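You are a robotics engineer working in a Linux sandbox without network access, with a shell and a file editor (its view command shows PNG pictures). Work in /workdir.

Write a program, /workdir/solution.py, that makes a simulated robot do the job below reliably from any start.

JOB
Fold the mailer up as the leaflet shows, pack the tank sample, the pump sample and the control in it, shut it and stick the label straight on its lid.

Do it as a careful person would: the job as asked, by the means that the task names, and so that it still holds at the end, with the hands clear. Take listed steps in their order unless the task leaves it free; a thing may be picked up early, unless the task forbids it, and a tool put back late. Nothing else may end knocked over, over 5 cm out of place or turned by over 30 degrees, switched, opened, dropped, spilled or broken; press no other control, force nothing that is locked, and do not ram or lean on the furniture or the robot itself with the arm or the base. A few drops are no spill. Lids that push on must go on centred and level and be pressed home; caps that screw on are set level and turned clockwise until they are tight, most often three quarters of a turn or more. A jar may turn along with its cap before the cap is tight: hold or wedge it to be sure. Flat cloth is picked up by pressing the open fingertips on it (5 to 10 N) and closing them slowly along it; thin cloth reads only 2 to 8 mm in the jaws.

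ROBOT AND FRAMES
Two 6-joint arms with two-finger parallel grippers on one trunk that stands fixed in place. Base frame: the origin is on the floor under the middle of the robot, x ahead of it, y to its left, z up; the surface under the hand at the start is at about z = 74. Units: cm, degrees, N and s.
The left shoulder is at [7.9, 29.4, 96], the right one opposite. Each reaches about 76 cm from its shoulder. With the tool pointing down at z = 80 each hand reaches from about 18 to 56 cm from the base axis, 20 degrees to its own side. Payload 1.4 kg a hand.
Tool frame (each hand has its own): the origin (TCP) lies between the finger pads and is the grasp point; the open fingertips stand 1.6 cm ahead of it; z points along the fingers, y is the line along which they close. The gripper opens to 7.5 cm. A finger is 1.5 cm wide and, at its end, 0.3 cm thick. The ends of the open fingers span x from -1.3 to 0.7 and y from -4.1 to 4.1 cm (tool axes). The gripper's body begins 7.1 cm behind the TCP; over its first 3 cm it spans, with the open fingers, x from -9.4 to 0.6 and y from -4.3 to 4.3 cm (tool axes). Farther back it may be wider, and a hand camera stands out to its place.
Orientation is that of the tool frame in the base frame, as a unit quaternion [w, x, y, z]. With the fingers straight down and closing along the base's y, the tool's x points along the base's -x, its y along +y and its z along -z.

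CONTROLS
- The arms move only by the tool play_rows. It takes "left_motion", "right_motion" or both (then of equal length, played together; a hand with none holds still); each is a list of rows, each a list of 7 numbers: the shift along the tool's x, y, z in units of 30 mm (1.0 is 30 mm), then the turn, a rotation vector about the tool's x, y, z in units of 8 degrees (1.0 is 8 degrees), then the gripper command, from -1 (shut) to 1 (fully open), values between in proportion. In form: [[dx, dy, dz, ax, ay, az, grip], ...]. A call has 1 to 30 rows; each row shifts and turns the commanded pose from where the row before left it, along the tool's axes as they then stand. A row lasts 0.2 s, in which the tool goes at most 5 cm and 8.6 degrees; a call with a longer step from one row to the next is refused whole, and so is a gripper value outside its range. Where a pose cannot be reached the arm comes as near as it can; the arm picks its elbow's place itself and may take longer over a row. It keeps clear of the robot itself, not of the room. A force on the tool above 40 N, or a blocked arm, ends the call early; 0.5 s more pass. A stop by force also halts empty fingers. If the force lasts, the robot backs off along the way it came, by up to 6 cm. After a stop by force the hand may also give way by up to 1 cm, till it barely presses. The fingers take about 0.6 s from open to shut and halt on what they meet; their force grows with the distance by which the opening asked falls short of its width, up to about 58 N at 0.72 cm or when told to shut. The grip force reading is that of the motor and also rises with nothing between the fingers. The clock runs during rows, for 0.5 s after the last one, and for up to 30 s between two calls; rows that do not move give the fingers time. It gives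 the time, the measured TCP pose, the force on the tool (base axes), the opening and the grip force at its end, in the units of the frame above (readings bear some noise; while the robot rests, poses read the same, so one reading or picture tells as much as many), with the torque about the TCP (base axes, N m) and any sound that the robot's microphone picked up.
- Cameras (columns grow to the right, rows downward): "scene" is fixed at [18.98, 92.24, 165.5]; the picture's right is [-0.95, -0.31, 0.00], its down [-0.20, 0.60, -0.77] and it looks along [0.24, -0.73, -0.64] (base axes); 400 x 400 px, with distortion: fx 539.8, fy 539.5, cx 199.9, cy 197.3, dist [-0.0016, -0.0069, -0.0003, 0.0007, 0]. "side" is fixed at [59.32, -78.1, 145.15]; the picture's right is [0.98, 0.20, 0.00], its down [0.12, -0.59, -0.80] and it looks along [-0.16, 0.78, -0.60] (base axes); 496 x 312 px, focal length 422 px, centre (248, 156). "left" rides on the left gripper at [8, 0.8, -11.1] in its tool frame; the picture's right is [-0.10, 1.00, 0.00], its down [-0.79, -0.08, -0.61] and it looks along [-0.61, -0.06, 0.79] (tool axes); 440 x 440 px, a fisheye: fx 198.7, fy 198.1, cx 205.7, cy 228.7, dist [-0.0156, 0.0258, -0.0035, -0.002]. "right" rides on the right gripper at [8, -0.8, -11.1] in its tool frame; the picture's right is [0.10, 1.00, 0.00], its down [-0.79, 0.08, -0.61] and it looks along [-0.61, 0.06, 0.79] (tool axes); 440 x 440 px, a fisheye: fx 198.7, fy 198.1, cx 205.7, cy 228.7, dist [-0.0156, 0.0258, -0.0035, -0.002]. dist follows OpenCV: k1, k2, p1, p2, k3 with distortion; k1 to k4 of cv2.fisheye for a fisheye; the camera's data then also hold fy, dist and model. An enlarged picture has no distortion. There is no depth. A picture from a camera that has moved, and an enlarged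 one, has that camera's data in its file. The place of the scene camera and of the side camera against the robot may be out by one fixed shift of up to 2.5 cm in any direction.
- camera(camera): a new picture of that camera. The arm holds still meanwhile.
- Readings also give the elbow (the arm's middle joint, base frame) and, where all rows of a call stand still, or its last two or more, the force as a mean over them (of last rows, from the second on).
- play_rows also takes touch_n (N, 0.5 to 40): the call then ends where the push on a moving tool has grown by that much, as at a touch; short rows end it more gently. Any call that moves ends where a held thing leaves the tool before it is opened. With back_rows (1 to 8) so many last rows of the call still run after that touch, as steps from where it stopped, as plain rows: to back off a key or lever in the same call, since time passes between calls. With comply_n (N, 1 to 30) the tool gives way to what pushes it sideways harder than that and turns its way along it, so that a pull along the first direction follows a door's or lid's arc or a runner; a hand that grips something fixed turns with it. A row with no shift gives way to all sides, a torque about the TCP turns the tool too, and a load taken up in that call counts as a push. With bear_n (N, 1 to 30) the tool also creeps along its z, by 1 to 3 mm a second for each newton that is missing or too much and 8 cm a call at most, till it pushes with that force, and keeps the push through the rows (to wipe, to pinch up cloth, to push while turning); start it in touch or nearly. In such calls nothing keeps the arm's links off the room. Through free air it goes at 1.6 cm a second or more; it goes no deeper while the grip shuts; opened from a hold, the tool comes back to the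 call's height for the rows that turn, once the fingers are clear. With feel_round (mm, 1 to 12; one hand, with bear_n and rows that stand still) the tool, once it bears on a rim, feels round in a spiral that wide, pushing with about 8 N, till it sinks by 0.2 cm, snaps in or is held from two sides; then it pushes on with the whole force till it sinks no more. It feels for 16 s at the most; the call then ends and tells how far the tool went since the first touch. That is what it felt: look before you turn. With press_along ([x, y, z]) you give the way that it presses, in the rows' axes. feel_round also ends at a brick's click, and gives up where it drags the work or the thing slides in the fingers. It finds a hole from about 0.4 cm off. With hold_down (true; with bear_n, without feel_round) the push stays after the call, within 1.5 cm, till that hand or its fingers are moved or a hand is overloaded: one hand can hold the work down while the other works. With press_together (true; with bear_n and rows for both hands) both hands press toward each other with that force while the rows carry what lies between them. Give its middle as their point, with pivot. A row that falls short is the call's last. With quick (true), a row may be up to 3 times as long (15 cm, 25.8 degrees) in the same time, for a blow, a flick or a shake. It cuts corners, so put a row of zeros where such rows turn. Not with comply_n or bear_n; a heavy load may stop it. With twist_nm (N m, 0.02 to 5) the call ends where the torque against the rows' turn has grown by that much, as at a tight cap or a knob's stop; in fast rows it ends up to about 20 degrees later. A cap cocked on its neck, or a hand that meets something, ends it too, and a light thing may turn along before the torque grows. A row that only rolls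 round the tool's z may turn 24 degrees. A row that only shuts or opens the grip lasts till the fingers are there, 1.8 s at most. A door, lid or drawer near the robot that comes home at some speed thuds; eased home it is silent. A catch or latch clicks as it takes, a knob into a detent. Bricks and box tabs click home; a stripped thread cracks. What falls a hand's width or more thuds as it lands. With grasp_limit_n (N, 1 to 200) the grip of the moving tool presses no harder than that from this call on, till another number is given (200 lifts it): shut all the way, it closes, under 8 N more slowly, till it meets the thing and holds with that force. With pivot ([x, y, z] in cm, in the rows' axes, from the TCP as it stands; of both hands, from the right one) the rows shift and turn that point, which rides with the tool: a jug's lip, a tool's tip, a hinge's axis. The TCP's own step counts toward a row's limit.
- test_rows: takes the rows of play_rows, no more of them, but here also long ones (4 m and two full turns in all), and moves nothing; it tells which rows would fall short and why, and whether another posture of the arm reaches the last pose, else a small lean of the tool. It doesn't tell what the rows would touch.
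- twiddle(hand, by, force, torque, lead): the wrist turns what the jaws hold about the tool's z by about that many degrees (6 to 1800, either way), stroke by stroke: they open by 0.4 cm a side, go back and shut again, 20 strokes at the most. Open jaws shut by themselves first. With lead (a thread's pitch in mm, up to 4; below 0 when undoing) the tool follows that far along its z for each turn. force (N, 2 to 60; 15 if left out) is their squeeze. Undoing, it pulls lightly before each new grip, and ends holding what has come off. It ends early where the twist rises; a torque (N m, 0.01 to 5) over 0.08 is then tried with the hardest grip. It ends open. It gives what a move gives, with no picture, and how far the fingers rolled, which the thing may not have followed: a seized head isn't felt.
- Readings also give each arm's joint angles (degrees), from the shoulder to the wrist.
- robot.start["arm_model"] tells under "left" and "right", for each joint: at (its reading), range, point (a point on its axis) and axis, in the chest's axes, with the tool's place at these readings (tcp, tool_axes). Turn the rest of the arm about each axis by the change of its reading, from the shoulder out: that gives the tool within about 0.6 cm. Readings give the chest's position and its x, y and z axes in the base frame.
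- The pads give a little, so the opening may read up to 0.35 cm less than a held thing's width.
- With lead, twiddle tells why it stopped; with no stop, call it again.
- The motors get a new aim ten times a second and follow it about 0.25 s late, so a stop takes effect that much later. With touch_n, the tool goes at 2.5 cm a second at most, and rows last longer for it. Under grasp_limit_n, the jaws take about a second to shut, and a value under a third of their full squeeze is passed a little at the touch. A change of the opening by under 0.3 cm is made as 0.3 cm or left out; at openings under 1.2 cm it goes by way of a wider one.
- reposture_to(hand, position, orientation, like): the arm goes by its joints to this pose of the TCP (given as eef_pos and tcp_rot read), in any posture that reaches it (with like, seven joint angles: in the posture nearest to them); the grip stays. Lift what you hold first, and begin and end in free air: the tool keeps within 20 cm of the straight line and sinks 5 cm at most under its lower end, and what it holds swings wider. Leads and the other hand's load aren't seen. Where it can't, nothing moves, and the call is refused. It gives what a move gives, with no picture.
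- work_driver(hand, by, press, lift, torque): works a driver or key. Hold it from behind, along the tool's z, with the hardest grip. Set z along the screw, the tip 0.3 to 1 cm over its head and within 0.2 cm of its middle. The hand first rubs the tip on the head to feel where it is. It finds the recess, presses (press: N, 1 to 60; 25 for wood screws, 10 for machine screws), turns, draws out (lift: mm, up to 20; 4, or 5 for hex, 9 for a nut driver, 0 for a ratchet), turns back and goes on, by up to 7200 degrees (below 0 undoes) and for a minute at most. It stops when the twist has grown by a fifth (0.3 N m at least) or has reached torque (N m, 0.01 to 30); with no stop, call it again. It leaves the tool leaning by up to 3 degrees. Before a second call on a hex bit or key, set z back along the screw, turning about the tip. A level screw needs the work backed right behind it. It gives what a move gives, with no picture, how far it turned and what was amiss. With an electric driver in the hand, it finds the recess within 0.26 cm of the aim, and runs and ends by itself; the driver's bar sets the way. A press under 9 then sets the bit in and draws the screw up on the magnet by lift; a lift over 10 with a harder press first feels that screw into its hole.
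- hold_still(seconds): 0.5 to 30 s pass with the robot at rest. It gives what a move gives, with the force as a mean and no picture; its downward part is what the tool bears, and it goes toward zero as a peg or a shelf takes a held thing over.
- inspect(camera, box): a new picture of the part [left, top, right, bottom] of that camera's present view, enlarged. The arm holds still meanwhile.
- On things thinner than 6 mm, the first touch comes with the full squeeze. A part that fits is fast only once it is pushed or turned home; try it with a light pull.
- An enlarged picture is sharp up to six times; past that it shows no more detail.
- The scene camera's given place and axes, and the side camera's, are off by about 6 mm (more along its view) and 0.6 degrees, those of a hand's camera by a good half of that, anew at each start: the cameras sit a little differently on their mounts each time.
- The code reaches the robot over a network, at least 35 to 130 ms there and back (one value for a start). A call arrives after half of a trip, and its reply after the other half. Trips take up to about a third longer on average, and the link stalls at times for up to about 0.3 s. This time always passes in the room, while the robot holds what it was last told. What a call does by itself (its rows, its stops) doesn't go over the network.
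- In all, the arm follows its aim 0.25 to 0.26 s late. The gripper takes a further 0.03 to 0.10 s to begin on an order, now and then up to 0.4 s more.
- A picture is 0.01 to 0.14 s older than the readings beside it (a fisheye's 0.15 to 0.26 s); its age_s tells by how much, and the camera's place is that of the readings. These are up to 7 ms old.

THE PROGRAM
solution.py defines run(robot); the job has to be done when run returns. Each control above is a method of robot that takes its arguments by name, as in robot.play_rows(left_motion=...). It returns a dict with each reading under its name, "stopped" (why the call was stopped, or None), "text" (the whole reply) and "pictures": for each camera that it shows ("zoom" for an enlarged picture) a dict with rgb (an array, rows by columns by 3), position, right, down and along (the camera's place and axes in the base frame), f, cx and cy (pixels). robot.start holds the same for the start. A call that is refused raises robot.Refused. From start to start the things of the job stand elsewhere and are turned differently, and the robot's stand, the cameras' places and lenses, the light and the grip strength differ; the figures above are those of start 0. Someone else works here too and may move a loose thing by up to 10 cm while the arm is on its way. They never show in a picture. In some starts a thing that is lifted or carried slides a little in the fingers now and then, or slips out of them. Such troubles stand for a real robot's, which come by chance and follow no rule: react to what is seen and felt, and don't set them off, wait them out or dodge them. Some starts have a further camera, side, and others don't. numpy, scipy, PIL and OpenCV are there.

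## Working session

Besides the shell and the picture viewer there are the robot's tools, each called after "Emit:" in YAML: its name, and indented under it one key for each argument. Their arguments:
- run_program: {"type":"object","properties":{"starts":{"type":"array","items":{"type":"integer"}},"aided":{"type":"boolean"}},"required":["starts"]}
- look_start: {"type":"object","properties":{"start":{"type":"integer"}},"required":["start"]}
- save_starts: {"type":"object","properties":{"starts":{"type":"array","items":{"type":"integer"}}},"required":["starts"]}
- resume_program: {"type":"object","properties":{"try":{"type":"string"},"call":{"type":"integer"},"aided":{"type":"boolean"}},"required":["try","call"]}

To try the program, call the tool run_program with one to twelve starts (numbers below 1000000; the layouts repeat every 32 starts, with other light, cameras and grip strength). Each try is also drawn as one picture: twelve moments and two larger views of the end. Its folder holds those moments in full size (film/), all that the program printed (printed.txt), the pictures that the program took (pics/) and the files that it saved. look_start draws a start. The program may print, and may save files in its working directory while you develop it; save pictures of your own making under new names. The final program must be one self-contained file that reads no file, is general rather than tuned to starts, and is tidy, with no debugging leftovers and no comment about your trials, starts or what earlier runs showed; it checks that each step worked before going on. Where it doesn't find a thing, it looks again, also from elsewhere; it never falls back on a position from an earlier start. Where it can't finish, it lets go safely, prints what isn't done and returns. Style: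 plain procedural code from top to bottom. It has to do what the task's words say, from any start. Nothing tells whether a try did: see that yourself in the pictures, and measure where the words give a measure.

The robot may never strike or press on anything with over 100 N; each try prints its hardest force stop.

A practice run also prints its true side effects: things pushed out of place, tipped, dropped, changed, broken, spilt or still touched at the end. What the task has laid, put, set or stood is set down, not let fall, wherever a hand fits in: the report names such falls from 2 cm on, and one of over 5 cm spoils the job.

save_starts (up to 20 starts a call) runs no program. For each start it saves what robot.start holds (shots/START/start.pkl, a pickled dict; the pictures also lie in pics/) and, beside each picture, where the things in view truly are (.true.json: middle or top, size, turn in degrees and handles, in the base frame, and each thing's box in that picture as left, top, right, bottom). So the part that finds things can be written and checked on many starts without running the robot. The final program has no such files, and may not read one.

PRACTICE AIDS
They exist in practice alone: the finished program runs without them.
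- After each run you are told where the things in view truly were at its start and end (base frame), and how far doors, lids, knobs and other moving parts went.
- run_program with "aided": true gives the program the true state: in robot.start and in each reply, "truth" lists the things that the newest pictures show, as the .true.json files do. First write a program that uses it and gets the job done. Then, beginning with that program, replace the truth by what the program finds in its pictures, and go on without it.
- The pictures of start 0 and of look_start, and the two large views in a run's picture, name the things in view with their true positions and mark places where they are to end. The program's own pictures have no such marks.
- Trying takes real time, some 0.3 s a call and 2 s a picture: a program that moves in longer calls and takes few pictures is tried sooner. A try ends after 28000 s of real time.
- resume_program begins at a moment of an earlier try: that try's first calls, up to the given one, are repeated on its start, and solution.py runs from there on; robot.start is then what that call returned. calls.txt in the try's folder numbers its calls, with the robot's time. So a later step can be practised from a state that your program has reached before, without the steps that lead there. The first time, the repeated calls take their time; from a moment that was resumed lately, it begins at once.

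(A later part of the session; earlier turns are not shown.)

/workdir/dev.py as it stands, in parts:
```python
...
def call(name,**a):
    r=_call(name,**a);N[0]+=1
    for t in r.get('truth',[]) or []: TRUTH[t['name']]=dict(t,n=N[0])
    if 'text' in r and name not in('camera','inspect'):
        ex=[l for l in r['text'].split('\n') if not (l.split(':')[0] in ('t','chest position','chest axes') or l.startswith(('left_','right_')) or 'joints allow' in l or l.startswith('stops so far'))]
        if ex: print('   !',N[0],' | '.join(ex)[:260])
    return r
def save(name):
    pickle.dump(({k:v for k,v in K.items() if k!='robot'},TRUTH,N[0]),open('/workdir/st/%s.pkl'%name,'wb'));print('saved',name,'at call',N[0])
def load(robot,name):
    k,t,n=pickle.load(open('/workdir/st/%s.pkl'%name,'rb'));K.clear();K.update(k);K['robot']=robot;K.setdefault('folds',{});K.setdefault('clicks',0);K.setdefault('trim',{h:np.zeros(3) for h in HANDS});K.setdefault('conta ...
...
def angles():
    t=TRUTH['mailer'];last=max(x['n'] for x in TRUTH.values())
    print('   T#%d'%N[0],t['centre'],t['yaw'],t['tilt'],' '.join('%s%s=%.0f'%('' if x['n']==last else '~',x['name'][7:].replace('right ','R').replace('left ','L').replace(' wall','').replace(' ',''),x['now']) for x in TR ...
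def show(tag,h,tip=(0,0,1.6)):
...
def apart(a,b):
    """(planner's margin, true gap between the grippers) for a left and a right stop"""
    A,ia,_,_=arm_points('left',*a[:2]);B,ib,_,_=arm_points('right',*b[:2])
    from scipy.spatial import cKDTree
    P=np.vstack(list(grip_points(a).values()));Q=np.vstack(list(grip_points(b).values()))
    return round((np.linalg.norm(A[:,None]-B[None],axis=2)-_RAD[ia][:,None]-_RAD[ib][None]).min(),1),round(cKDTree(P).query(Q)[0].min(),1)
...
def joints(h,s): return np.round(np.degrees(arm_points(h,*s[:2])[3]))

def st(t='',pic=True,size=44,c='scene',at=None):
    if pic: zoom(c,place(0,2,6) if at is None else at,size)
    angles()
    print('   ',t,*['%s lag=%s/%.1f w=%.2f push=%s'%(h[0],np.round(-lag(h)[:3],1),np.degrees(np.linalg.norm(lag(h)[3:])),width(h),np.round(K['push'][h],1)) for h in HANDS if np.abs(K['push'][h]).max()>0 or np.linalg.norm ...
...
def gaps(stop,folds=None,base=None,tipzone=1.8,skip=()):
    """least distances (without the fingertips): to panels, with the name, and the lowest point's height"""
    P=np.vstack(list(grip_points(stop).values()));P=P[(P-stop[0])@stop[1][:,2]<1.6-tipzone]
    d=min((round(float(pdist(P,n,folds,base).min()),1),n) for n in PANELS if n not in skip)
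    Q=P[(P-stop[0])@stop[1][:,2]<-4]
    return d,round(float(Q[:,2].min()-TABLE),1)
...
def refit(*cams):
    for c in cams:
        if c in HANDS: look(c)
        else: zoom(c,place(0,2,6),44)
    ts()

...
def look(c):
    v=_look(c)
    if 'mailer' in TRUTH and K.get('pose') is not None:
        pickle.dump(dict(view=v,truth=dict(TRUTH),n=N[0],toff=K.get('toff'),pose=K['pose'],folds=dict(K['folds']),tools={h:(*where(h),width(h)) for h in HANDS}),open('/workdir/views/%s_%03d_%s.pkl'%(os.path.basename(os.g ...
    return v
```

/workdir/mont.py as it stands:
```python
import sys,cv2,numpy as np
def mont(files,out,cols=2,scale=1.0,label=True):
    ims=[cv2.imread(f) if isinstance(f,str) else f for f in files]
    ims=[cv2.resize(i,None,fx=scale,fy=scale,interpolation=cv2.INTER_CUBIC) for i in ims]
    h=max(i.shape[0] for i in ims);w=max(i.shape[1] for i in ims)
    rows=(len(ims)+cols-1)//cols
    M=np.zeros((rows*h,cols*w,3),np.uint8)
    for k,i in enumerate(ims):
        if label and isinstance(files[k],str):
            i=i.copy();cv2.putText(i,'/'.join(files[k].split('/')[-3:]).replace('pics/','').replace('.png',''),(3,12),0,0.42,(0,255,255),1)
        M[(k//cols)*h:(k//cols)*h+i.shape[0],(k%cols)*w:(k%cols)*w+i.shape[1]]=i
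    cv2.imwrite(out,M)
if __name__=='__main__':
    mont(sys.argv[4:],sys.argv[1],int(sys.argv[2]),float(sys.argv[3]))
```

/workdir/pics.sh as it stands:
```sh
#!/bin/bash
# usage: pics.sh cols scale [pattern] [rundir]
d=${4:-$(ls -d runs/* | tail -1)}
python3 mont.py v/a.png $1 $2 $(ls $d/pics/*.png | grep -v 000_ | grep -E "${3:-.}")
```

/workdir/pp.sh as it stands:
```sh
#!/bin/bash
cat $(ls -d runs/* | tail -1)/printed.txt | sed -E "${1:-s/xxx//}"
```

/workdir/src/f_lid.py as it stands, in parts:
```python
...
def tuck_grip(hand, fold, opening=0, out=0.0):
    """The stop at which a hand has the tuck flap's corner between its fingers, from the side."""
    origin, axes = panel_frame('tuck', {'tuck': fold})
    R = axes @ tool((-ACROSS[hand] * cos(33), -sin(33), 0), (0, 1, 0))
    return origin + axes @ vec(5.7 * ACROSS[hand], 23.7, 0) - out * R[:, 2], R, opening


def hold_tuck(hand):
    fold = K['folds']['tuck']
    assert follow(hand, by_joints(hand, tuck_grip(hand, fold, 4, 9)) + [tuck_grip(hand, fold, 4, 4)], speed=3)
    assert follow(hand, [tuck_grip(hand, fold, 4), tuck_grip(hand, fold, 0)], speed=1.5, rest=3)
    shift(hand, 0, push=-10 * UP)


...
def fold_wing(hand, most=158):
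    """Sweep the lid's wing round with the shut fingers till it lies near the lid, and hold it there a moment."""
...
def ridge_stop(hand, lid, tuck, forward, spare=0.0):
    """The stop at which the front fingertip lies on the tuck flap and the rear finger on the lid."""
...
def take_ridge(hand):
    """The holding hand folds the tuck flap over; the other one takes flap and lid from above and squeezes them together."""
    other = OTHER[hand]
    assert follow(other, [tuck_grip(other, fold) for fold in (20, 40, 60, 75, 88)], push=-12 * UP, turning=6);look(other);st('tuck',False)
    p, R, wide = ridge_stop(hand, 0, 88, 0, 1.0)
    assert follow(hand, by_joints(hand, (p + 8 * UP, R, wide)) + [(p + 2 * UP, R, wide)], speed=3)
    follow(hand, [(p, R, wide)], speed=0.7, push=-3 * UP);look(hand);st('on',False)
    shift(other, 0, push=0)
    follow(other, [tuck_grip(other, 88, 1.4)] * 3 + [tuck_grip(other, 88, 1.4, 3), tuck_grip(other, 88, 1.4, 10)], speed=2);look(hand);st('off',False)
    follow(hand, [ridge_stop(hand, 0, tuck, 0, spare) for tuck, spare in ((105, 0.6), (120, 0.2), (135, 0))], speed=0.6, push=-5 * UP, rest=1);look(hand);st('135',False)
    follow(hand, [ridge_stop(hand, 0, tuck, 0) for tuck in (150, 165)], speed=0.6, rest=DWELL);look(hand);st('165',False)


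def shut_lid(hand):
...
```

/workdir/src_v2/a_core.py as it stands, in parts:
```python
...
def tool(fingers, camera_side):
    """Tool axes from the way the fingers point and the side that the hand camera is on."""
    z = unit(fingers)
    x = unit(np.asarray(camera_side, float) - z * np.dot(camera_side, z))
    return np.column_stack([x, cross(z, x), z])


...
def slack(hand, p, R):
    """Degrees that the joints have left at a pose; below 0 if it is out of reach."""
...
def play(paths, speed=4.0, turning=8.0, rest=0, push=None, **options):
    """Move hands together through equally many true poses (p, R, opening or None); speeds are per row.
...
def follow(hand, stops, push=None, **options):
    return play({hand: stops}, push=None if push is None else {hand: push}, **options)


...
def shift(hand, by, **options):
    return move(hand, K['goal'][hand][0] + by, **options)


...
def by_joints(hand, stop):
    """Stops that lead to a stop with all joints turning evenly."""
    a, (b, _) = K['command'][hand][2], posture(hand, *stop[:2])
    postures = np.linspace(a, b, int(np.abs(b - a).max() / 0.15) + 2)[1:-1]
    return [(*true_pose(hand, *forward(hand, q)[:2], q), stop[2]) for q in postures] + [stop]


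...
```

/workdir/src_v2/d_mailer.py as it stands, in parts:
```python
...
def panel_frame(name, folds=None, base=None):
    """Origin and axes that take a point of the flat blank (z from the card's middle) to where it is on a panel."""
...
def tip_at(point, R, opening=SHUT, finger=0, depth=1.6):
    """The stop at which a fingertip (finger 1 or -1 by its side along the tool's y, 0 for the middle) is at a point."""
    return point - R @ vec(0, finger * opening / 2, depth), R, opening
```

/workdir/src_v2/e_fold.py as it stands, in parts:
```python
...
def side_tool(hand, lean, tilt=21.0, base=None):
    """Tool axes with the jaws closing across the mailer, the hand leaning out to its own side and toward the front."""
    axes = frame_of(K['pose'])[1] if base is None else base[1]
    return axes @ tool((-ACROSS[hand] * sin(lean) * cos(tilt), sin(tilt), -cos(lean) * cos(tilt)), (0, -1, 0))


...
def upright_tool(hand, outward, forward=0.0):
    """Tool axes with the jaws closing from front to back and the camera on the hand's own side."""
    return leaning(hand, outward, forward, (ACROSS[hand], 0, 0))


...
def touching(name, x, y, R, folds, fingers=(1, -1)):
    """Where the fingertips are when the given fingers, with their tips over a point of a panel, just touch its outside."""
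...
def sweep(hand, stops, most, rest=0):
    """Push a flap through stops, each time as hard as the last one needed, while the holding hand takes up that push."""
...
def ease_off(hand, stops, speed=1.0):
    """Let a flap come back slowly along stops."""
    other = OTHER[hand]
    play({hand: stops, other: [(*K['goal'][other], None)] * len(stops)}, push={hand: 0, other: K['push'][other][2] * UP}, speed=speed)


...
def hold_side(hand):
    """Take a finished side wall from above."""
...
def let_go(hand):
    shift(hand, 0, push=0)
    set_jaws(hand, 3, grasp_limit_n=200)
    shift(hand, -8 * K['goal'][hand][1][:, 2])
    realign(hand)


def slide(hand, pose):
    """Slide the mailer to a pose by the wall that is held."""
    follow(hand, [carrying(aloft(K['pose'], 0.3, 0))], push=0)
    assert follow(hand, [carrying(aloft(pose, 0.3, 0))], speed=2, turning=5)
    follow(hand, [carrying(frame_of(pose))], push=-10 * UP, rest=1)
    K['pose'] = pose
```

```bash
cd /workdir; cat > t.py <<'E'
from dev import *
load(None,'tray')
W={'right wing':88,'left wing':88}
def tg(hand, fold, dip, cam, lid=0):
    origin, axes = panel_frame('tuck', {'tuck': fold,'lid':lid})
    R = axes @ tool((-ACROSS[hand] * cos(dip), -sin(dip), 0), (0, cam, 0))
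    return origin + axes @ vec(5.7 * ACROSS[hand], 23.7, 0), R, 0.3
for X,Y in ((41,0),(41,-6),(41,6)):
  K['pose']=vec(X,Y,-90);print('--',X,Y)
  for cam in (1,-1):
    for dip in (20,33,45,60):
      print(cam,dip,[(h[0],f,round(slack(h,*tg(h,f,dip,cam)[:2])),int(joints(h,tg(h,f,dip,cam))[5])) for h,f in (('left',0),('right',0),('right',45),('right',88))],gaps(tg('right',88,dip,cam),dict(W,tuck=88),skip=('tuck',)))
E
python3 t.py
```

```text
-- 41 0
1 20 [('l', 0, 2, 116), ('r', 0, 0, 118), ('r', 45, 10, 108), ('r', 88, 0, 92)] ((0.3, 'lid'), 11.3)
1 33 [('l', 0, 10, 108), ('r', 0, 7, 111), ('r', 45, 13, 105), ('r', 88, 0, 92)] ((0.5, 'right wing'), 11.4)
1 45 [('l', 0, 12, 106), ('r', 0, 9, 109), ('r', 45, 13, 105), ('r', 88, 0, 92)] ((0.7, 'right wing'), 11.6)
1 60 [('l', 0, 11, 107), ('r', 0, 8, 110), ('r', 45, 11, 107), ('r', 88, 0, 92)] ((0.9, 'right wing'), 11.7)
-1 20 [('l', 0, 14, -56), ('r', 0, 14, -52), ('r', 45, 25, -66), ('r', 88, 0, -87)] ((0.5, 'right wing'), 11.7)
-1 33 [('l', 0, 26, -62), ('r', 0, 26, -58), ('r', 45, 27, -67), ('r', 88, 0, -88)] ((0.7, 'right wing'), 11.8)
-1 45 [('l', 0, 36, -64), ('r', 0, 38, -60), ('r', 45, 30, -66), ('r', 88, 0, -87)] ((0.9, 'right wing'), 11.9)
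-1 60 [('l', 0, 21, -63), ('r', 0, 31, -60), ('r', 45, 36, -63), ('r', 88, 0, -87)] ((1.0, 'right wing'), 12.0)
-- 41 -6
1 20 [('l', 0, 0, 118), ('r', 0, 10, 96), ('r', 45, 11, 95), ('r', 88, 0, 91)] ((0.3, 'lid'), 11.3)
1 33 [('l', 0, 0, 118), ('r', 0, 22, 96), ('r', 45, 23, 95), ('r', 88, 0, 91)] ((0.5, 'right wing'), 11.4)
1 45 [('l', 0, 2, 116), ('r', 0, 20, 98), ('r', 45, 21, 97), ('r', 88, 0, 91)] ((0.7, 'right wing'), 11.6)
1 60 [('l', 0, 3, 115), ('r', 0, 17, 101), ('r', 45, 18, 100), ('r', 88, 0, 91)] ((0.9, 'right wing'), 11.7)
-1 20 [('l', 0, 18, -42), ('r', 0, 11, -72), ('r', 45, 16, -76), ('r', 88, 0, -88)] ((0.5, 'right wing'), 11.7)
-1 33 [('l', 0, 29, -52), ('r', 0, 24, -72), ('r', 45, 24, -75), ('r', 88, 0, -88)] ((0.7, 'right wing'), 11.8)
-1 45 [('l', 0, 39, -55), ('r', 0, 36, -70), ('r', 45, 25, -73), ('r', 88, 0, -88)] ((0.9, 'right wing'), 11.9)
-1 60 [('l', 0, 18, -56), ('r', 0, 30, -68), ('r', 45, 29, -69), ('r', 88, 0, -87)] ((1.0, 'right wing'), 12.0)
-- 41 6
1 20 [('l', 0, 10, 94), ('r', 0, 0, 118), ('r', 45, 3, 115), ('r', 88, 2, 93)] ((0.3, 'lid'), 11.3)
1 33 [('l', 0, 23, 93), ('r', 0, 0, 118), ('r', 45, 6, 112), ('r', 88, 0, 92)] ((0.5, 'right wing'), 11.4)
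1 45 [('l', 0, 23, 95), ('r', 0, 0, 118), ('r', 45, 7, 111), ('r', 88, 0, 92)] ((0.7, 'right wing'), 11.6)
1 60 [('l', 0, 20, 98), ('r', 0, 0, 118), ('r', 45, 5, 113), ('r', 88, 0, 93)] ((0.9, 'right wing'), 11.7)
-1 20 [('l', 0, 10, -75), ('r', 0, 19, -38), ('r', 45, 32, -60), ('r', 88, 0, -87)] ((0.5, 'right wing'), 11.7)
-1 33 [('l', 0, 24, -75), ('r', 0, 30, -48), ('r', 45, 34, -62), ('r', 88, 0, -87)] ((0.7, 'right wing'), 11.8)
-1 45 [('l', 0, 30, -74), ('r', 0, 41, -51), ('r', 45, 38, -62), ('r', 88, 0, -87)] ((0.9, 'right wing'), 11.9)
-1 60 [('l', 0, 21, -71), ('r', 0, 29, -53), ('r', 45, 46, -59), ('r', 88, 0, -86)] ((1.0, 'right wing'), 12.0)
```

```bash
cd /workdir; python3 - <<'E'
s=open('src/f_lid.py').read()
s=s.replace("tool((-ACROSS[hand] * cos(33), -sin(33), 0), (0, 1, 0))","tool((-ACROSS[hand] * cos(45), -sin(45), 0), (0, -1, 0))")
s=s.replace("vec(5.7 * ACROSS[hand], 23.7, 0)","vec(5.5 * ACROSS[hand], 23.8, 0)")
s=s.replace("""    assert follow(other, [tuck_grip(other, fold) for fold in (20, 40, 60, 75, 88)],""","""    most = next((fold for fold in range(88, 70, -2) if slack(other, *tuck_grip(other, fold)[:2]) > 3), 70)
    assert follow(other, [tuck_grip(other, fold) for fold in np.linspace(0, most, 6)[1:]],""")
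s=s.replace("ridge_stop(hand, 0, 88, 0, 1.0)","ridge_stop(hand, 0, most, 0, 1.0)").replace("tuck_grip(other, 88,","tuck_grip(other, most,")
open('src/f_lid.py','w').write(s)
E
cat > solution.py <<'E'
import sys; sys.path.insert(0,'/workdir')
from dev import *
def run(robot):
    load(robot,'tray')
    shift('left',way(-14,0,5))
    hold_side('right');slide('right',vec(40,1,-90));let_go('right')
    shift('right',way(10,0,5));refit('scene')
    K['folds'].update(lid=0,tuck=0)
    save('tray2')
    hold_tuck('left');refit('right')
    fold_wing('right');refit('right')
    hold_tuck('right');let_go('left');refit('left')
    fold_wing('left');refit('left','scene')
    save('winged')
    take_ridge('left')
    save('ridge')
    shut_lid('left');refit('left','scene')
    call('hold_still',seconds=10);refit('left')
    save('shut')
E
```

```text
(no output)
```

Emit:
resume_program:
  try: "087_start29"
  call: 213
  aided: true

```text
start 29: the program ran to its end; ended at 456 s after 87 calls; force stops 1, the hardest at 40 N; side effects: none; picture: runs/089_start29/film.png
truly, at the start (base frame, cm): mailer middle [39.6, -6.9, 74.1], turned -90.0 degrees; tank sample middle [58.1, 24.5, 75.7], turned -67.0 degrees; mailer inside top [40.0, -6.9, 74.3], turned -90.0 degrees; pump sample middle [47.1, 17.0, 75.7], turned -46.0 degrees; control middle [58.3, 9.7, 75.7], turned 124.0 degrees; label middle [48.1, -35.8, 81.5], turned -74.0 degrees; mailer right outer wall middle [39.6, -18.6, 74.1], turned to -0.0 degrees (shut 90.0, open 0.0); mailer right front ear middle [31.7, -17.6, 74.1], turned to -0.0 degrees (shut 90.0, open 0.0); mailer right wall top middle [39.6, -21.9, 74.1], turned to -0.0 degrees (shut 90.0, open 0.0); red lead middle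 [38.4, 56.0, 74.2]; mailer right inner wall middle [39.6, -25.0, 74.1], turned to -0.0 degrees (shut 90.0, open 0.0); white lead middle [38.4, 44.0, 74.2]; mailer front wall middle [31.6, -6.9, 74.1], turned to 0.0 degrees (shut 90.0, open 0.0); mailer right back ear middle [47.5, -17.6, 74.1], turned to 0.0 degrees (shut 90.0, open 0.0); mailer back wall middle [47.7, -6.9, 74.1], turned to -0.0 degrees (shut 90.0, open 0.0); red plug middle [50.4, 53.8, 74.6], turned -90.0 degrees
truly, at the end (base frame, cm): mailer middle [37.1, -1.9, 74.2], turned -62.0 degrees; tank sample middle [58.1, 24.5, 75.7], turned -67.0 degrees; mailer inside top [37.4, -1.7, 74.3], turned -62.0 degrees; pump sample middle [43.1, 25.4, 75.7], turned -37.0 degrees; control middle [54.8, 19.6, 75.7], turned 60.0 degrees; label middle [48.1, -35.8, 81.5], turned -74.0 degrees; mailer tuck flap middle [38.8, -1.0, 92.1], turned to 0.9 degrees (shut 90.0, open 0.0); mailer right lid wing middle [42.7, -8.5, 84.3], turned to 69.6 degrees (shut 90.0, open 0.0); mailer right wall top middle [41.0, -9.5, 79.9], turned to 94.9 degrees (shut 90.0, open 0.0); mailer lid middle [40.5, -0.1, 84.8], turned to 13.4 degrees (shut 90.0, open 0.0); mailer right outer wall middle [41.2, -9.8, 77.1], turned to 89.5 degrees (shut 90.0, open 0.0); mailer right inner wall middle [40.8, -9.1, 77.1], turned to 84.3 degrees (shut 90.0, open 0.0); mailer left lid wing middle [35.9, 8.5, 84.8], turned to 1.4 degrees (shut 90.0, open 0.0); mailer front wall middle [32.5, -4.3, 77.0], turned to 89.5 degrees (shut 90.0, open 0.0); mailer left wall top middle [33.1, 5.6, 80.0], turned to 80.2 degrees (shut 90.0, open 0.0); mailer back wall middle [41.6, 0.4, 77.1], turned to 90.8 degrees (shut 90.0, open 0.0)
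truly, parts that move: mailer right outer wall turns from 90 (shut) to 0 (open) degrees: -0 at the start, -0 to 90.3 on the way, 89.5 at the end; mailer right front ear turns from 90 (shut) to 0 (open) degrees: -0 at the start, -0 to 89.8 on the way, 89.4 at the end; mailer right wall top turns from 90 (shut) to 0 (open) degrees: -0 at the start, -0 to 95.9 on the way, 94.9 at the end; mailer right inner wall turns from 90 (shut) to 0 (open) degrees: -0 at the start, -0 to 99.6 on the way, 84.3 at the end; mailer front wall turns from 90 (shut) to 0 (open) degrees: 0 at the start, 0 to 89.5 on the way, 89.5 at the end; mailer right back ear turns from 90 (shut) to 0 (open) degrees: 0 at the start, 0 to 89.4 on the way, 89.4 at the end; mailer back wall turns from 90 (shut) to 0 (open) degrees: -0 at the start, -0 to 90.8 on the way, 90.8 at the end; mailer left wall top turns from 90 (shut) to 0 (open) degrees: 80.1 at the start, 80.1 to 80.2 on the way, 80.2 at the end
-1.3, 74.1] -66.0 0 ~Router=90 ~Rfrontear=89 Rwalltop=88 ~Rinner=99 front=90 ~Rbackear=89 back=90 Louter=90 ~Lfrontear=89 ~Lbackear=89 Lwalltop=80 Linner=99 lid=24 Rlidwing=73 Llidwing=1 tuckflap=11
    (30, 165, 28) l lag=[0 0.8 0.8]/2.1 w=1.19 push=[0 0 -6 0 0 0] r lag=[0 0 0]/0.3 w=1.39 push=[0 0 0 0 0 0]
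   T#285 [38.7, -1.4, 74.1] -67.0 0 ~Router=90 ~Rfrontear=89 ~Rwalltop=88 ~Rinner=99 front=90 ~Rbackear=89 back=90 Louter=90 Lfrontear=89 ~Lbackear=89 Lwalltop=80 Linner=99 lid=28 Rlidwing=72 Llidwing=1 tuckflap=10
    (54, 122, 25) l lag=[1.8 1.2 2.1]/6.8 w=3.46 push=[0 0 -6 0 0 0] r lag=[0 0 0]/0.3 w=1.39 push=[0 0 0 0 0 0]
   T#287 [38.9, -1.4, 74.1] -68.0 0 ~Router=90 ~Rfrontear=89 ~Rwalltop=88 ~Rinner=99 front=90 ~Rbackear=89 back=90 Louter=90 Lfrontear=89 ~Lbackear=89 Lwalltop=80 Linner=99 lid=27 Rlidwing=72 Llidwing=1 tuckflap=8
    (67, 112, 20) l lag=[2 1 3.7]/9.8 w=4.62 push=[0 0 -6 0 0 0] r lag=[0 0 0]/0.3 w=1.39 push=[0 0 0 0 0 0]
   T#289 [39.2, -1.4, 74.1] -69.0 0 ~Router=90 ~Rfrontear=89 Rwalltop=96 ~Rinner=99 front=90 ~Rbackear=89 back=90 ~Louter=90 Lfrontear=89 ~Lbackear=89 Lwalltop=80 Linner=99 lid=27 Rlidwing=71 Llidwing=1
    70 l lag=[3.5 1.1 3.1]/11.6 w=6.57 push=[0 0 -6 0 0 0] r lag=[0 0 0]/0.3 w=1.39 push=[0 0 0 0 0 0]
   T#291 [39.2, -1.4, 74.1] -69.0 0 ~Router=90 ~Rfrontear=89 Rwalltop=96 ~Rinner=99 front=90 ~Rbackear=89 back=91 ~Louter=90 Lfrontear=89 ~Lbackear=89 Lwalltop=80 Linner=99 lid=27 Rlidwing=70 Llidwing=1 tuckflap=3
    90 l lag=[3.9 1.3 4.8]/13.7 w=6.60 push=[0 0 -10 0 0 0] r lag=[0 0 0]/0.3 w=1.39 push=[0 0 0 0 0 0]
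   ! 292 stopped in row 4 (left hand): the force on the tool passed its limit at 40 N (the readings are from after the stop); the commanded pose is now the measured one
   T#293 [38.9, -1.4, 74.2] -68.0 0 ~Router=90 ~Rfrontear=89 Rwalltop=95 ~Rinner=99 front=90 ~Rbackear=89 back=91 Louter=90 ~Lfrontear=89 ~Lbackear=89 Lwalltop=80 Linner=99 lid=21 Rlidwing=70 Llidwing=1 tuckflap=2
    pressed l lag=[0 0 0]/0.0 w=6.53 push=[0 0 0 0 0 0] r lag=[0 0 -0.1]/0.5 w=1.39 push=[0 0 0 0 0 0]
   T#298 [37.1, -1.9, 74.2] -62.0 0 Router=90 ~Rfrontear=89 Rwalltop=95 Rinner=84 front=90 ~Rbackear=89 back=91 ~Louter=90 ~Lfrontear=89 ~Lbackear=89 Lwalltop=80 ~Linner=99 lid=13 Rlidwing=70 Llidwing=1
   T#300 [37.1, -1.9, 74.2] -62.0 0 Router=90 ~Rfrontear=89 Rwalltop=95 Rinner=84 front=90 ~Rbackear=89 back=91 ~Louter=90 ~Lfrontear=89 ~Lbackear=89 Lwalltop=80 ~Linner=99 lid=13 Rlidwing=70 Llidwing=1
saved shut at call 300
```

```bash
cd /workdir; python3 - <<'E'
d=open('dev.py').read()
d=d.replace("if 'now' in x and abs(x['now'])>0.9))","if 'now' in x and abs(x['now'])>0.9 and not (K.get('brief') and not any(w in x['name'] for w in ('lid','tuck')))))")
open('dev.py','w').write(d)
E
./pp.sh 's/~\?[LR]\(outer\|frontear\|backear\|walltop\|inner\)=[-0-9]* //g' | head -24 | cut -c1-220; ./pics.sh 4 0.9 '(left|right)' ; python3 -c "
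import cv2;i=cv2.imread('/workdir/v/a.png');cv2.imwrite('/workdir/v/a.png',i[:396*3])"
```

```text
   T#226 [40.8, 1.3, 74.1] -89.0 0 Router=90 Rfrontear=89 Rwalltop=80 Rinner=99 ~front=89 ~Rbackear=90 ~back=89 Louter=90 ~Lfrontear=89 ~Lbackear=89 Lwalltop=80 Linner=99 Llidwing=-1
saved tray2 at call 226
   T#230 [40.8, 1.3, 74.4] -89.0 3 Router=90 ~Rfrontear=89 Rwalltop=80 Rinner=99 ~front=89 ~Rbackear=90 back=89 ~Louter=90 ~Lfrontear=89 ~Lbackear=89 Lwalltop=80 Linner=99 Llidwing=-1 tuckflap=4
   T#242 [41.0, 1.1, 75.0] -88.0 10 Router=90 Rfrontear=89 Rwalltop=80 Rinner=99 front=89 ~Rbackear=90 back=89 ~Louter=90 ~Lfrontear=89 ~Lbackear=89 ~Lwalltop=80 ~Linner=99 lid=4 Rlidwing=139 Llidwing=-1 tuckflap=9
    wing l lag=[1.6 0.2 -0.1]/3.3 w=0.20 push=[0.2 -1.8 -10 0 0 0.1] r lag=[-0.1 0.1 0]/0.2 w=0.00 push=[-0.3 2.5 0.2 -0.2 -0.1 -0.4]
   T#245 [40.9, 1.1, 75.0] -88.0 10 Router=90 ~Rfrontear=89 Rwalltop=80 Rinner=99 ~front=89 ~Rbackear=90 ~back=89 Louter=90 ~Lfrontear=89 ~Lbackear=89 Lwalltop=80 Linner=99 lid=4 Rlidwing=80 Llidwing=-1 tuckflap=9
   T#253 [40.8, 1.1, 74.3] -88.0 1 Router=90 ~Rfrontear=89 Rwalltop=80 Rinner=99 front=90 ~Rbackear=90 back=89 ~Louter=90 ~Lfrontear=89 ~Lbackear=89 Lwalltop=80 ~Linner=99 Rlidwing=78 Llidwing=-1 tuckflap=1
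   T#265 [38.2, -1.0, 74.1] -67.0 0 Router=90 ~Rfrontear=89 Rwalltop=80 Rinner=99 ~front=90 Rbackear=89 back=90 ~Louter=90 ~Lfrontear=89 ~Lbackear=89 Lwalltop=80 ~Linner=99 Rlidwing=72 Llidwing=1
    wing l lag=[0 -0.1 0]/0.3 w=0.00 push=[1.3 -0.9 -1.3 -0.2 -0.1 -0.1] r lag=[-2.6 -1.7 -4.9]/11.0 w=0.00 push=[-0.9 0.6 -10 0 0 0.1]
   T#269 [38.1, -1.0, 74.1] -66.0 0 Router=90 Rfrontear=89 Rwalltop=80 Rinner=99 ~front=90 Rbackear=89 back=90 ~Louter=90 ~Lfrontear=89 ~Lbackear=89 ~Lwalltop=80 ~Linner=99 Rlidwing=72 Llidwing=2
saved winged at call 269
   T#271 [38.1, -1.0, 74.1] -66.0 0 Router=90 Rfrontear=89 Rwalltop=80 Rinner=99 front=90 Rbackear=89 back=90 ~Louter=90 ~Lfrontear=89 ~Lbackear=89 ~Lwalltop=80 ~Linner=99 Rlidwing=72 Llidwing=2
    tuck l lag=[0 0 -0.6]/0.7 w=0.00 push=[0 0 0 0 0 0] r lag=[-1.7 -1.1 -7.2]/16.9 w=0.00 push=[0 0 -12 0 0 0]
   T#274 [38.1, -1.1, 74.1] -66.0 0 Router=90 ~Rfrontear=89 Rwalltop=80 Rinner=99 front=90 ~Rbackear=89 back=90 ~Louter=90 ~Lfrontear=89 ~Lbackear=89 Lwalltop=80 ~Linner=99 Rlidwing=72 Llidwing=2
    on l lag=[-0.3 0.4 -0.8]/1.7 w=4.16 push=[0 0 -3 0 0 0] r lag=[-1.7 -1.1 -7.3]/16.9 w=0.00 push=[0 0 -12 0 0 0]
   T#277 [38.1, -1.1, 74.1] -66.0 0 Router=90 ~Rfrontear=89 Rwalltop=80 Rinner=99 ~front=90 ~Rbackear=89 back=90 ~Louter=90 ~Lfrontear=89 Lbackear=89 Lwalltop=80 ~Linner=99 Rlidwing=72 Llidwing=2
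    off l lag=[-0.3 0.4 -1]/1.9 w=4.16 push=[0 0 -3 0 0 0] r lag=[0 0.1 0]/0.3 w=1.39 push=[0 0 0 0 0 0]
   T#279 [38.1, -1.1, 74.2] -66.0 0 ~Router=90 ~Rfrontear=89 Rwalltop=80 ~Rinner=99 ~front=90 ~Rbackear=89 back=90 Louter=90 ~Lfrontear=89 Lbackear=89 Lwalltop=80 Linner=99 lid=2 Rlidwing=72 Llidwing=2
    135 l lag=[-0.3 0.8 -0.3]/2.6 w=2.57 push=[0 0 -5 0 0 0] r lag=[0 0 0]/0.3 w=1.39 push=[0 0 0 0 0 0]
   T#281 [38.1, -1.1, 74.2] -66.0 0 ~Router=90 ~Rfrontear=89 Rwalltop=80 ~Rinner=99 ~front=90 ~Rbackear=89 back=90 Louter=90 ~Lfrontear=89 Lbackear=89 Lwalltop=80 Linner=99 lid=3 Rlidwing=72 Llidwing=2
    165 l lag=[-0.5 0.6 0.7]/1.7 w=1.16 push=[0 0 -5 0 0 0] r lag=[0 0 0]/0.3 w=1.39 push=[0 0 0 0 0 0]
saved ridge at call 281
   T#283 [38.3, -1.3, 74.1] -66.0 0 ~Router=90 ~Rfrontear=89 Rwalltop=88 ~Rinner=99 front=90 ~Rbackear=89 back=90 Louter=90 ~Lfrontear=89 ~Lbackear=89 Lwalltop=80 Linner=99 lid=24 Rlidwing=73 Llidwing=1 tuckflap=11
    (30, 165, 28) l lag=[0 0.8 0.8]/2.1 w=1.19 push=[0 0 -6 0 0 0] r lag=[0 0 0]/0.3 w=1.39 push=[0 0 0 0 0 0]
```

View /workdir/v/a.png

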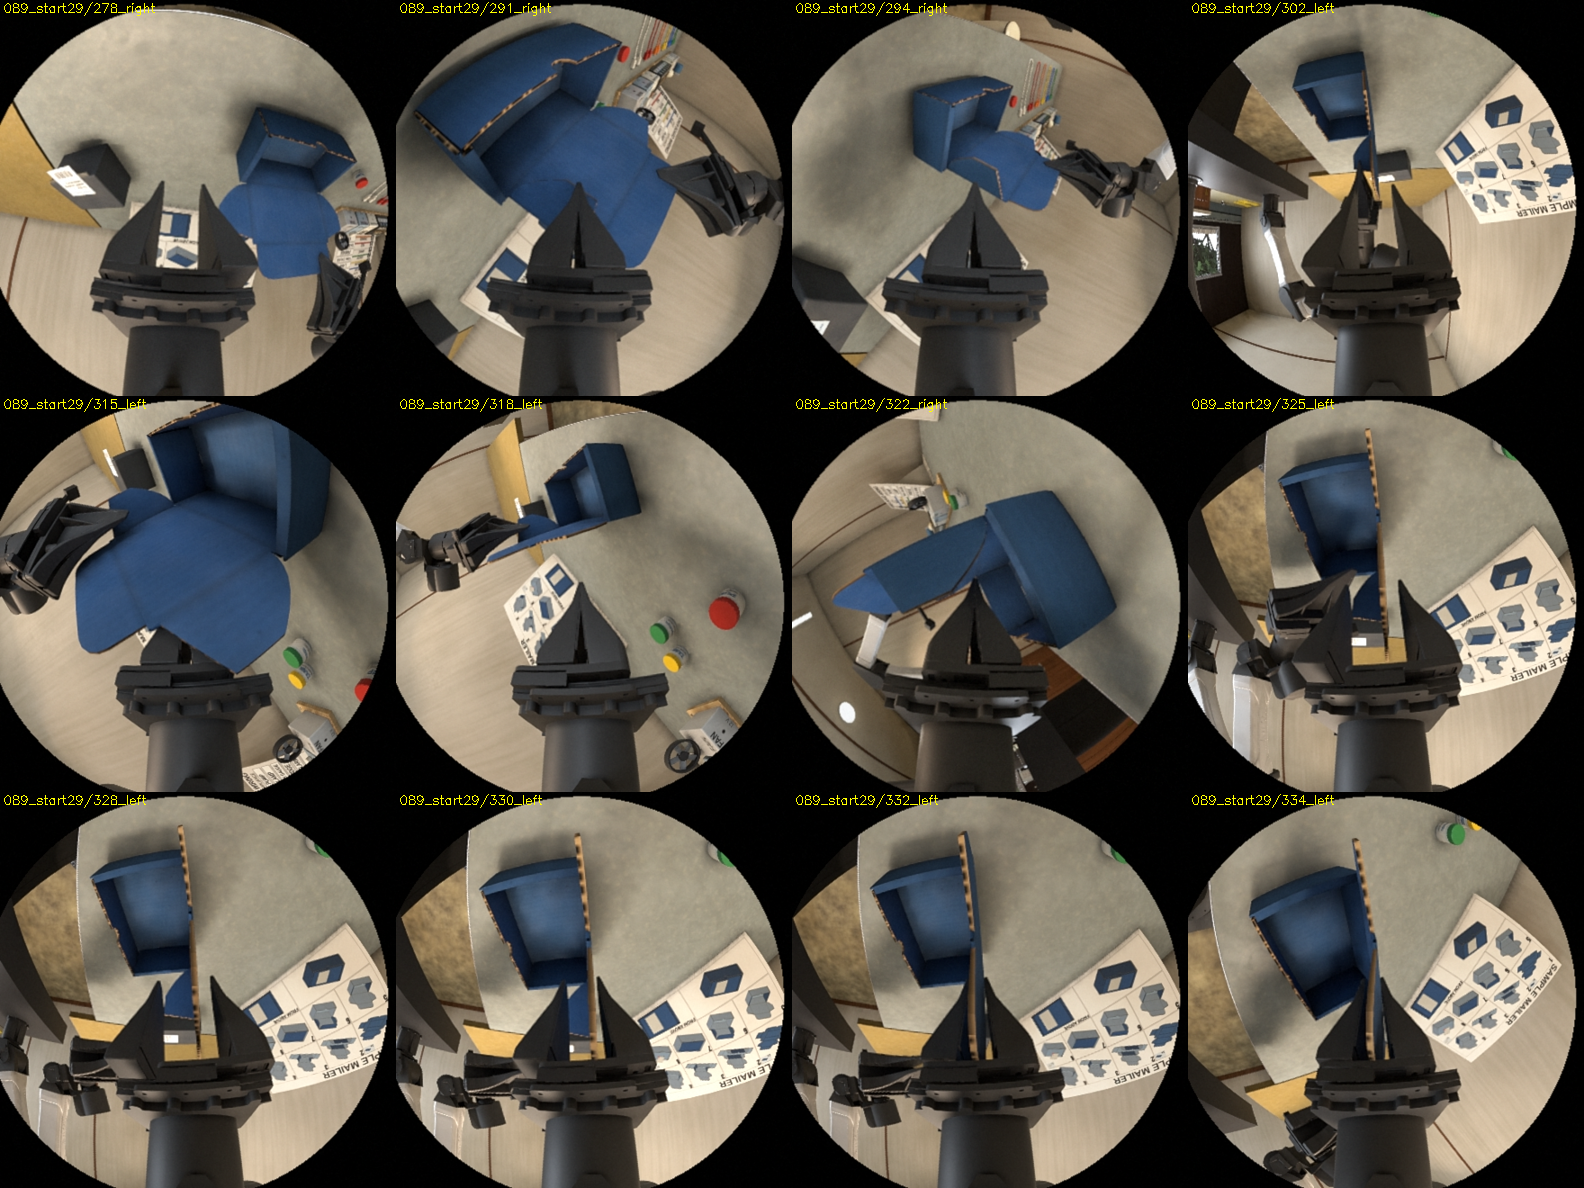

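```bash
cd /workdir; cat > src/f_lid.py <<'E'


# ---------------------------------------------------------------- shutting

def lid_grip(hand, opening=0, out=0.0):
    """The stop at which a hand has a wing and the lid's edge between its fingers, from the side."""
    origin, axes = panel_frame('lid')
    R = axes @ tool((-ACROSS[hand] * cos(22), -sin(22), 0), (0, -1, 0))
    return origin + axes @ vec(7.0 * ACROSS[hand], 15.7, 0) - out * R[:, 2], R, opening


def hold_lid(hand):
    assert follow(hand, by_joints(hand, lid_grip(hand, 4.5, 12)) + [lid_grip(hand, 4.5, 8)], speed=3)
    assert follow(hand, [lid_grip(hand, 4.5), lid_grip(hand)], speed=1.5, rest=3)
    shift(hand, 0, push=-3 * UP)


def wing_stop(hand, fold, lid=0.0, along=16.9):
    name, R = hand + ' wing', side_tool(hand, 60, np.interp(fold, (30, 140), (0, 32)))
    return tip_at(touching(name, ACROSS[hand] * 11.3, along, R, {name: fold, 'lid': lid}), R)


def sweep_wing(hand, most, along, rest):
    """Sweep the lid's wing round with the shut fingers."""
    start = K['folds'].get(hand + ' wing', 0) - 25
    p, R, _ = wing_stop(hand, start, 0, along)
    assert follow(hand, by_joints(hand, (p - 6 * R[:, 2], R, SHUT)) + [(p - 3 * R[:, 2], R, SHUT), (p, R, SHUT)], speed=3)
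    sweep(hand, [wing_stop(hand, fold, 0, along) for fold in (*np.linspace(start, most, int((most - start) / 20) + 1)[1:], most)], 8, rest)
    look(hand);st('wing',False)


def crease_wing(hand):
    sweep_wing(hand, 158, 16.9, DWELL)
    ease_off(hand, [wing_stop(hand, fold) for fold in (140, 120, 100, 85, 68)])
    shift(hand, -6 * K['goal'][hand][1][:, 2])


def ridge_stop(hand, lid, tuck, forward, spare=0.0):
    """The stop at which the front fingertip lies on the tuck flap and the rear finger on the lid."""
    folds = {'lid': lid, 'tuck': tuck}
    R = upright_tool(hand, 28, forward)
    front = 1 if R[:, 1] @ way(0, -1, 0) > 0 else -1
    tip = touching('tuck', 0, np.interp(tuck, (60, 120), (24.7, 24.1)), R, folds, (front,))
    origin, axes = panel_frame('lid', folds)
    opening = (axes[:, 2] @ (tip - origin) + CARD / 2) / (axes[:, 2] @ R[:, 1] * front)
    return tip_at(tip, R, max(SHUT, opening + spare), front)


def take_ridge(hand):
    """Sweep the tuck flap over with the front finger, and pinch it onto the lid."""
    def stop(tuck):
        return ridge_stop(hand, 0, tuck, np.interp(tuck, (0, 60), (8, 3)), np.interp(tuck, (0, 60, 105, 150), (0, 1, 1, 0)))

    p, R, _ = stop(-22)
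    assert follow(hand, by_joints(hand, (p + 6 * UP, R, SHUT)) + [(p, R, SHUT)], speed=3)
    sweep(hand, [stop(tuck) for tuck in (0, 20, 40, 58, 75, 90, 105)], 9);look(hand);st('105',False)
    sweep(hand, [stop(tuck) for tuck in (120, 135, 150)], 9);look(hand);st('150',False)
    other = OTHER[hand]
    play({hand: [(*stop(172)[:2], 0)], other: [(*K['goal'][other], None)]}, push={hand: 0, other: 0}, speed=0.5, rest=3);look(hand);st('flat',False)


def shut_lid(hand):
    other = OTHER[hand]
    sweep_wing(other, 102, 17.8, 0)
    assert play({hand: [(*ridge_stop(hand, lid, 172, lid + 3)[:2], 0) for lid in (10, 20, 30, 42)],
                 other: [wing_stop(other, 102, lid, 17.8) for lid in (10, 20, 30, 42)]},
                push={hand: -4 * UP, other: 2 * way(ACROSS[hand], 0, 0)}, speed=0.8, turning=5, rest=1);look(other);st('42',False)
    shift(other, way(2 * ACROSS[other], 0, 1), push=0, speed=0.6)
    shift(other, way(8 * ACROSS[other], 0, 6))
    save('half')
    for steps in (((45, 155, 40), (48, 140, 33), (52, 128, 28)), ((58, 120, 24), (66, 114, 20))):
        follow(hand, [ridge_stop(hand, *step) for step in steps], speed=0.6, turning=4, push=-5 * UP, rest=1);look(other);st(str(steps[-1]),False)
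    R = upright_tool(hand, 28, 10)
    rear = 1 if R[:, 1] @ way(0, 1, 0) > 0 else -1

    def press(lid):
        return tip_at(touching('lid', 0, 18.3, R, {'lid': lid}, (rear,)), R, 6.5, rear)

    follow(hand, [press(70)], speed=0.6, turning=3, rest=1);look(other);st('70',False)
    follow(hand, [press(lid) for lid in (77, 84, 90)], speed=0.6, push=-8 * UP, rest=1);look(other);st('90',False)
    shift(hand, 0, push=-15 * UP, rest=DWELL);look(other);st('pressed',False)
    shift(hand, 0, push=0)
    shift(hand, 3 * UP, speed=0.6)
    shift(hand, way(0, -3, 10))
E
cat > t.py <<'E'
from dev import *
load(None,'tray2');K['folds'].update(lid=0,tuck=0)
W={'right wing':86}
L=lid_grip('left');print(slack('left',*L[:2]),joints('left',L),gaps(L,{'tuck':90},skip=('lid','left wing')),gaps(L,{'tuck':175},skip=('lid','left wing')),slack('left',*lid_grip('left',4,12)[:2]))
h='right'
for a,f,fw in ((0,-22,8),(0,0,8),(0,60,3),(0,105,3),(0,150,3),(0,172,3),(42,172,45),(52,128,28),(66,114,20)):
    s=ridge_stop(h,a,f,fw);print('ridge',a,f,round(s[2],1),round(slack(h,*s[:2])),joints(h,s),gaps(s,dict(W,tuck=f,lid=a),skip=('tuck','lid')),apart(L,s))
for a in (0,20,42):
    s=wing_stop('left',102,a,17.8);print(a,round(slack('left',*s[:2])),gaps(s,{'lid':a,'tuck':172,'left wing':102},skip=('left wing',)),apart(s,ridge_stop(h,a,172,a+3)))
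E
python3 t.py
cat > solution.py <<'E'
import sys; sys.path.insert(0,'/workdir')
from dev import *
def run(robot):
    load(robot,'tray2');K['brief']=True
    K['folds'].update(lid=0,tuck=0)
    hold_lid('left');refit('right')
    crease_wing('right');refit('right')
    save('wingR')
    take_ridge('right')
    let_go('left');refit('left')
    save('ridge')
    assert K['folds']['tuck']>150
    shut_lid('right');refit('left','scene')
    call('hold_still',seconds=10);refit('left')
    save('shut')
E
```

```text
14.490088852939998 [11 37 104 12 24 -61] ((0.6, 'tuck'), 6.1) ((0.0, 'tuck'), 6.1) 12.03072796493564
ridge 0 -22 0.1 34 [35 41 58 54 71 -54] ((6.2, 'left wing'), 23.3) (np.float64(9.3), np.float64(8.4))
ridge 0 0 0.1 36 [36 36 64 52 71 -53] ((6.2, 'left wing'), 24.2) (np.float64(9.4), np.float64(8.5))
ridge 0 60 3.2 35 [36 35 68 53 69 -51] ((6.1, 'left wing'), 22.9) (np.float64(9.1), np.float64(8.0))
ridge 0 105 3.5 42 [37 35 74 46 69 -51] ((5.5, 'left wing'), 20.2) (np.float64(8.9), np.float64(6.7))
ridge 0 150 2.0 45 [36 37 76 43 69 -51] ((4.6, 'right wing'), 18.0) (np.float64(7.3), np.float64(5.7))
ridge 0 172 0.8 45 [36 39 74 43 68 -52] ((4.2, 'right wing'), 17.4) (np.float64(6.9), np.float64(5.4))
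ridge 42 172 0.8 39 [55 21 124 -16 109 -52] ((4.2, 'left wing'), 13.0) (np.float64(8.4), np.float64(6.5))
ridge 52 128 3.1 44 [50 20 119 -1 92 -47] ((4.4, 'front'), 12.5) (np.float64(9.0), np.float64(6.7))
ridge 66 114 4.6 47 [47 23 116 3 85 -46] ((2.3, 'front'), 10.8) (np.float64(8.9), np.float64(6.5))
0 33 ((2.7, 'lid'), 13.0) (np.float64(7.3), np.float64(6.9))
20 28 ((2.3, 'lid'), 11.4) (np.float64(7.3), np.float64(6.8))
42 23 ((2.1, 'lid'), 8.8) (np.float64(7.4), np.float64(6.6))
```

```bash
cd /workdir; python3 - <<'E'
s=open('src/f_lid.py').read()
s=s.replace("""    other = OTHER[hand]
    play({hand: [(*stop(172)[:2], 0)], other: [(*K['goal'][other], None)]}, push={hand: 0, other: 0}, speed=0.5, rest=3);""","""    shift(hand, 0, push=-2 * UP)
    let_go(OTHER[hand]);look(hand);st('free',False)
    follow(hand, [(*stop(172)[:2], 0)], push=0, speed=0.5, rest=3);""")
open('src/f_lid.py','w').write(s)
E
sed -i "s/let_go('left');refit('left')/refit('left')/" solution.py
```

```text
(no output)
```

Emit:
resume_program:
  try: "089_start29"
  call: 226
  aided: true

```text
start 29: the program crashed; ended at 387 s after 31 calls; force stops 0; side effects: lab box lid is still touched; lab box flap is still touched; lab box left dust is still touched; picture: runs/090_start29/film.png
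truly, at the start (base frame, cm): mailer middle [39.6, -6.9, 74.1], turned -90.0 degrees; tank sample middle [58.1, 24.5, 75.7], turned -67.0 degrees; mailer inside top [40.0, -6.9, 74.3], turned -90.0 degrees; pump sample middle [47.1, 17.0, 75.7], turned -46.0 degrees; control middle [58.3, 9.7, 75.7], turned 124.0 degrees; label middle [48.1, -35.8, 81.5], turned -74.0 degrees; mailer right outer wall middle [39.6, -18.6, 74.1], turned to -0.0 degrees (shut 90.0, open 0.0); mailer right front ear middle [31.7, -17.6, 74.1], turned to -0.0 degrees (shut 90.0, open 0.0); mailer right wall top middle [39.6, -21.9, 74.1], turned to -0.0 degrees (shut 90.0, open 0.0); red lead middle [38.4, 56.0, 74.2]; mailer right inner wall middle [39.6, -25.0, 74.1], turned to -0.0 degrees (shut 90.0, open 0.0); white lead middle [38.4, 44.0, 74.2]; mailer front wall middle [31.6, -6.9, 74.1], turned to 0.0 degrees (shut 90.0, open 0.0); mailer right back ear middle [47.5, -17.6, 74.1], turned to 0.0 degrees (shut 90.0, open 0.0); mailer back wall middle [47.7, -6.9, 74.1], turned to -0.0 degrees (shut 90.0, open 0.0); red plug middle [50.4, 53.8, 74.6], turned -90.0 degrees
truly, at the end (base frame, cm): mailer middle [41.4, 1.1, 74.2], turned -89.0 degrees; tank sample middle [58.1, 24.5, 75.7], turned -67.0 degrees; mailer inside top [41.8, 1.1, 74.3], turned -89.0 degrees; pump sample middle [43.1, 25.4, 75.7], turned -37.0 degrees; control middle [54.8, 19.6, 75.7], turned 60.0 degrees; label middle [48.1, -35.8, 81.5], turned -74.0 degrees; mailer tuck flap middle [44.8, 1.2, 87.9], turned to 140.4 degrees (shut 90.0, open 0.0); mailer left lid wing middle [46.4, 11.0, 85.0], turned to -0.5 degrees (shut 90.0, open 0.0); mailer lid middle [46.5, 1.2, 85.0], turned to 1.8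 degrees (shut 90.0, open 0.0); mailer left wall top middle [41.3, 9.6, 80.0], turned to 80.2 degrees (shut 90.0, open 0.0); mailer right lid wing middle [44.5, -6.5, 85.0], turned to 91.3 degrees (shut 90.0, open 0.0); mailer left inner wall middle [41.3, 9.3, 77.3], turned to 99.0 degrees (shut 90.0, open 0.0); mailer left outer wall middle [41.3, 10.0, 77.1], turned to 89.6 degrees (shut 90.0, open 0.0); mailer back wall middle [46.6, 1.2, 77.1], turned to 89.5 degrees (shut 90.0, open 0.0); mailer right wall top middle [41.5, -7.4, 80.0], turned to 80.4 degrees (shut 90.0, open 0.0); mailer front wall middle [36.3, 1.1, 77.0], turned to 89.5 degrees (shut 90.0, open 0.0)
truly, parts that move: mailer right outer wall turns from 90 (shut) to 0 (open) degrees: -0 at the start, -0 to 90.3 on the way, 89.6 at the end; mailer right front ear turns from 90 (shut) to 0 (open) degrees: -0 at the start, -0 to 89.8 on the way, 89.4 at the end; mailer right wall top turns from 90 (shut) to 0 (open) degrees: -0 at the start, -0 to 81 on the way, 80.4 at the end; mailer right inner wall turns from 90 (shut) to 0 (open) degrees: -0 at the start, -0 to 99.6 on the way, 98.8 at the end; mailer front wall turns from 90 (shut) to 0 (open) degrees: 0 at the start, 0 to 89.5 on the way, 89.5 at the end; mailer right back ear turns from 90 (shut) to 0 (open) degrees: 0 at the start, 0 to 0 on the way, 0 at the end; mailer back wall turns from 90 (shut) to 0 (open) degrees: -0 at the start, -0 to 89.5 on the way, 89.5 at the end; mailer left wall top turns from 90 (shut) to 0 (open) degrees: 80.1 at the start, 80.1 to 80.2 on the way, 80.2 at the end
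   T#230 [41.0, 1.2, 74.2] -89.0 0 Llidwing=-1
   T#242 [41.2, 1.2, 74.3] -88.0 2 lid=2 Rlidwing=157
    wing l lag=[0.3 0 0.3]/0.9 w=0.20 push=[-1 -1.9 -3 0 0 -0.1] r lag=[0 0.1 0.1]/0.2 w=0.00 push=[1.4 2.7 0 -0.1 0 -0.2]
   T#245 [41.1, 1.2, 74.2] -88.0 1 lid=1 Rlidwing=91
saved wingR at call 245
   T#254 [41.0, 1.2, 74.3] -90.0 2 lid=4 Rlidwing=91 tuckflap=104
    105 l lag=[0.5 0.2 0.2]/1.9 w=0.23 push=[2.7 0.3 -3 0 0 0.2] r lag=[-1.2 0.1 -0.5]/2.8 w=4.46 push=[-3.9 -0.5 -3.3 0 0.1 0]
   ! 257 stopped in row 1 (right hand): the held thing left the tool; the commanded pose is now the measured one
Traceback (most recent call last):
  File "solution.py", line 9, in run
    take_ridge('right')
    ~~~~~~~~~~^^^^^^^^^
  File "/workdir/src/f_lid.py", line 57, in take_ridge
    sweep(hand, [stop(tuck) for tuck in (120, 135, 150)], 9);look(hand);st('150',False)
    ~~~~~^^^^^^^^^^^^^^^^^^^^^^^^^^^^^^^^^^^^^^^^^^^^^^^^^^^
  File "/workdir/src/e_fold.py", line 187, in sweep
    assert play({hand: [stop], other: [(*K['goal'][other], None)]}, push={hand: push, other: brace}, speed=0.8,
           ~~~~^^^^^^^^^^^^^^^^^^^^^^^^^^^^^^^^^^^^^^^^^^^^^^^^^^^^^^^^^^^^^^^^^^^^^^^^^^^^^^^^^^^^^^^^^^^^^^^^
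AssertionError
```

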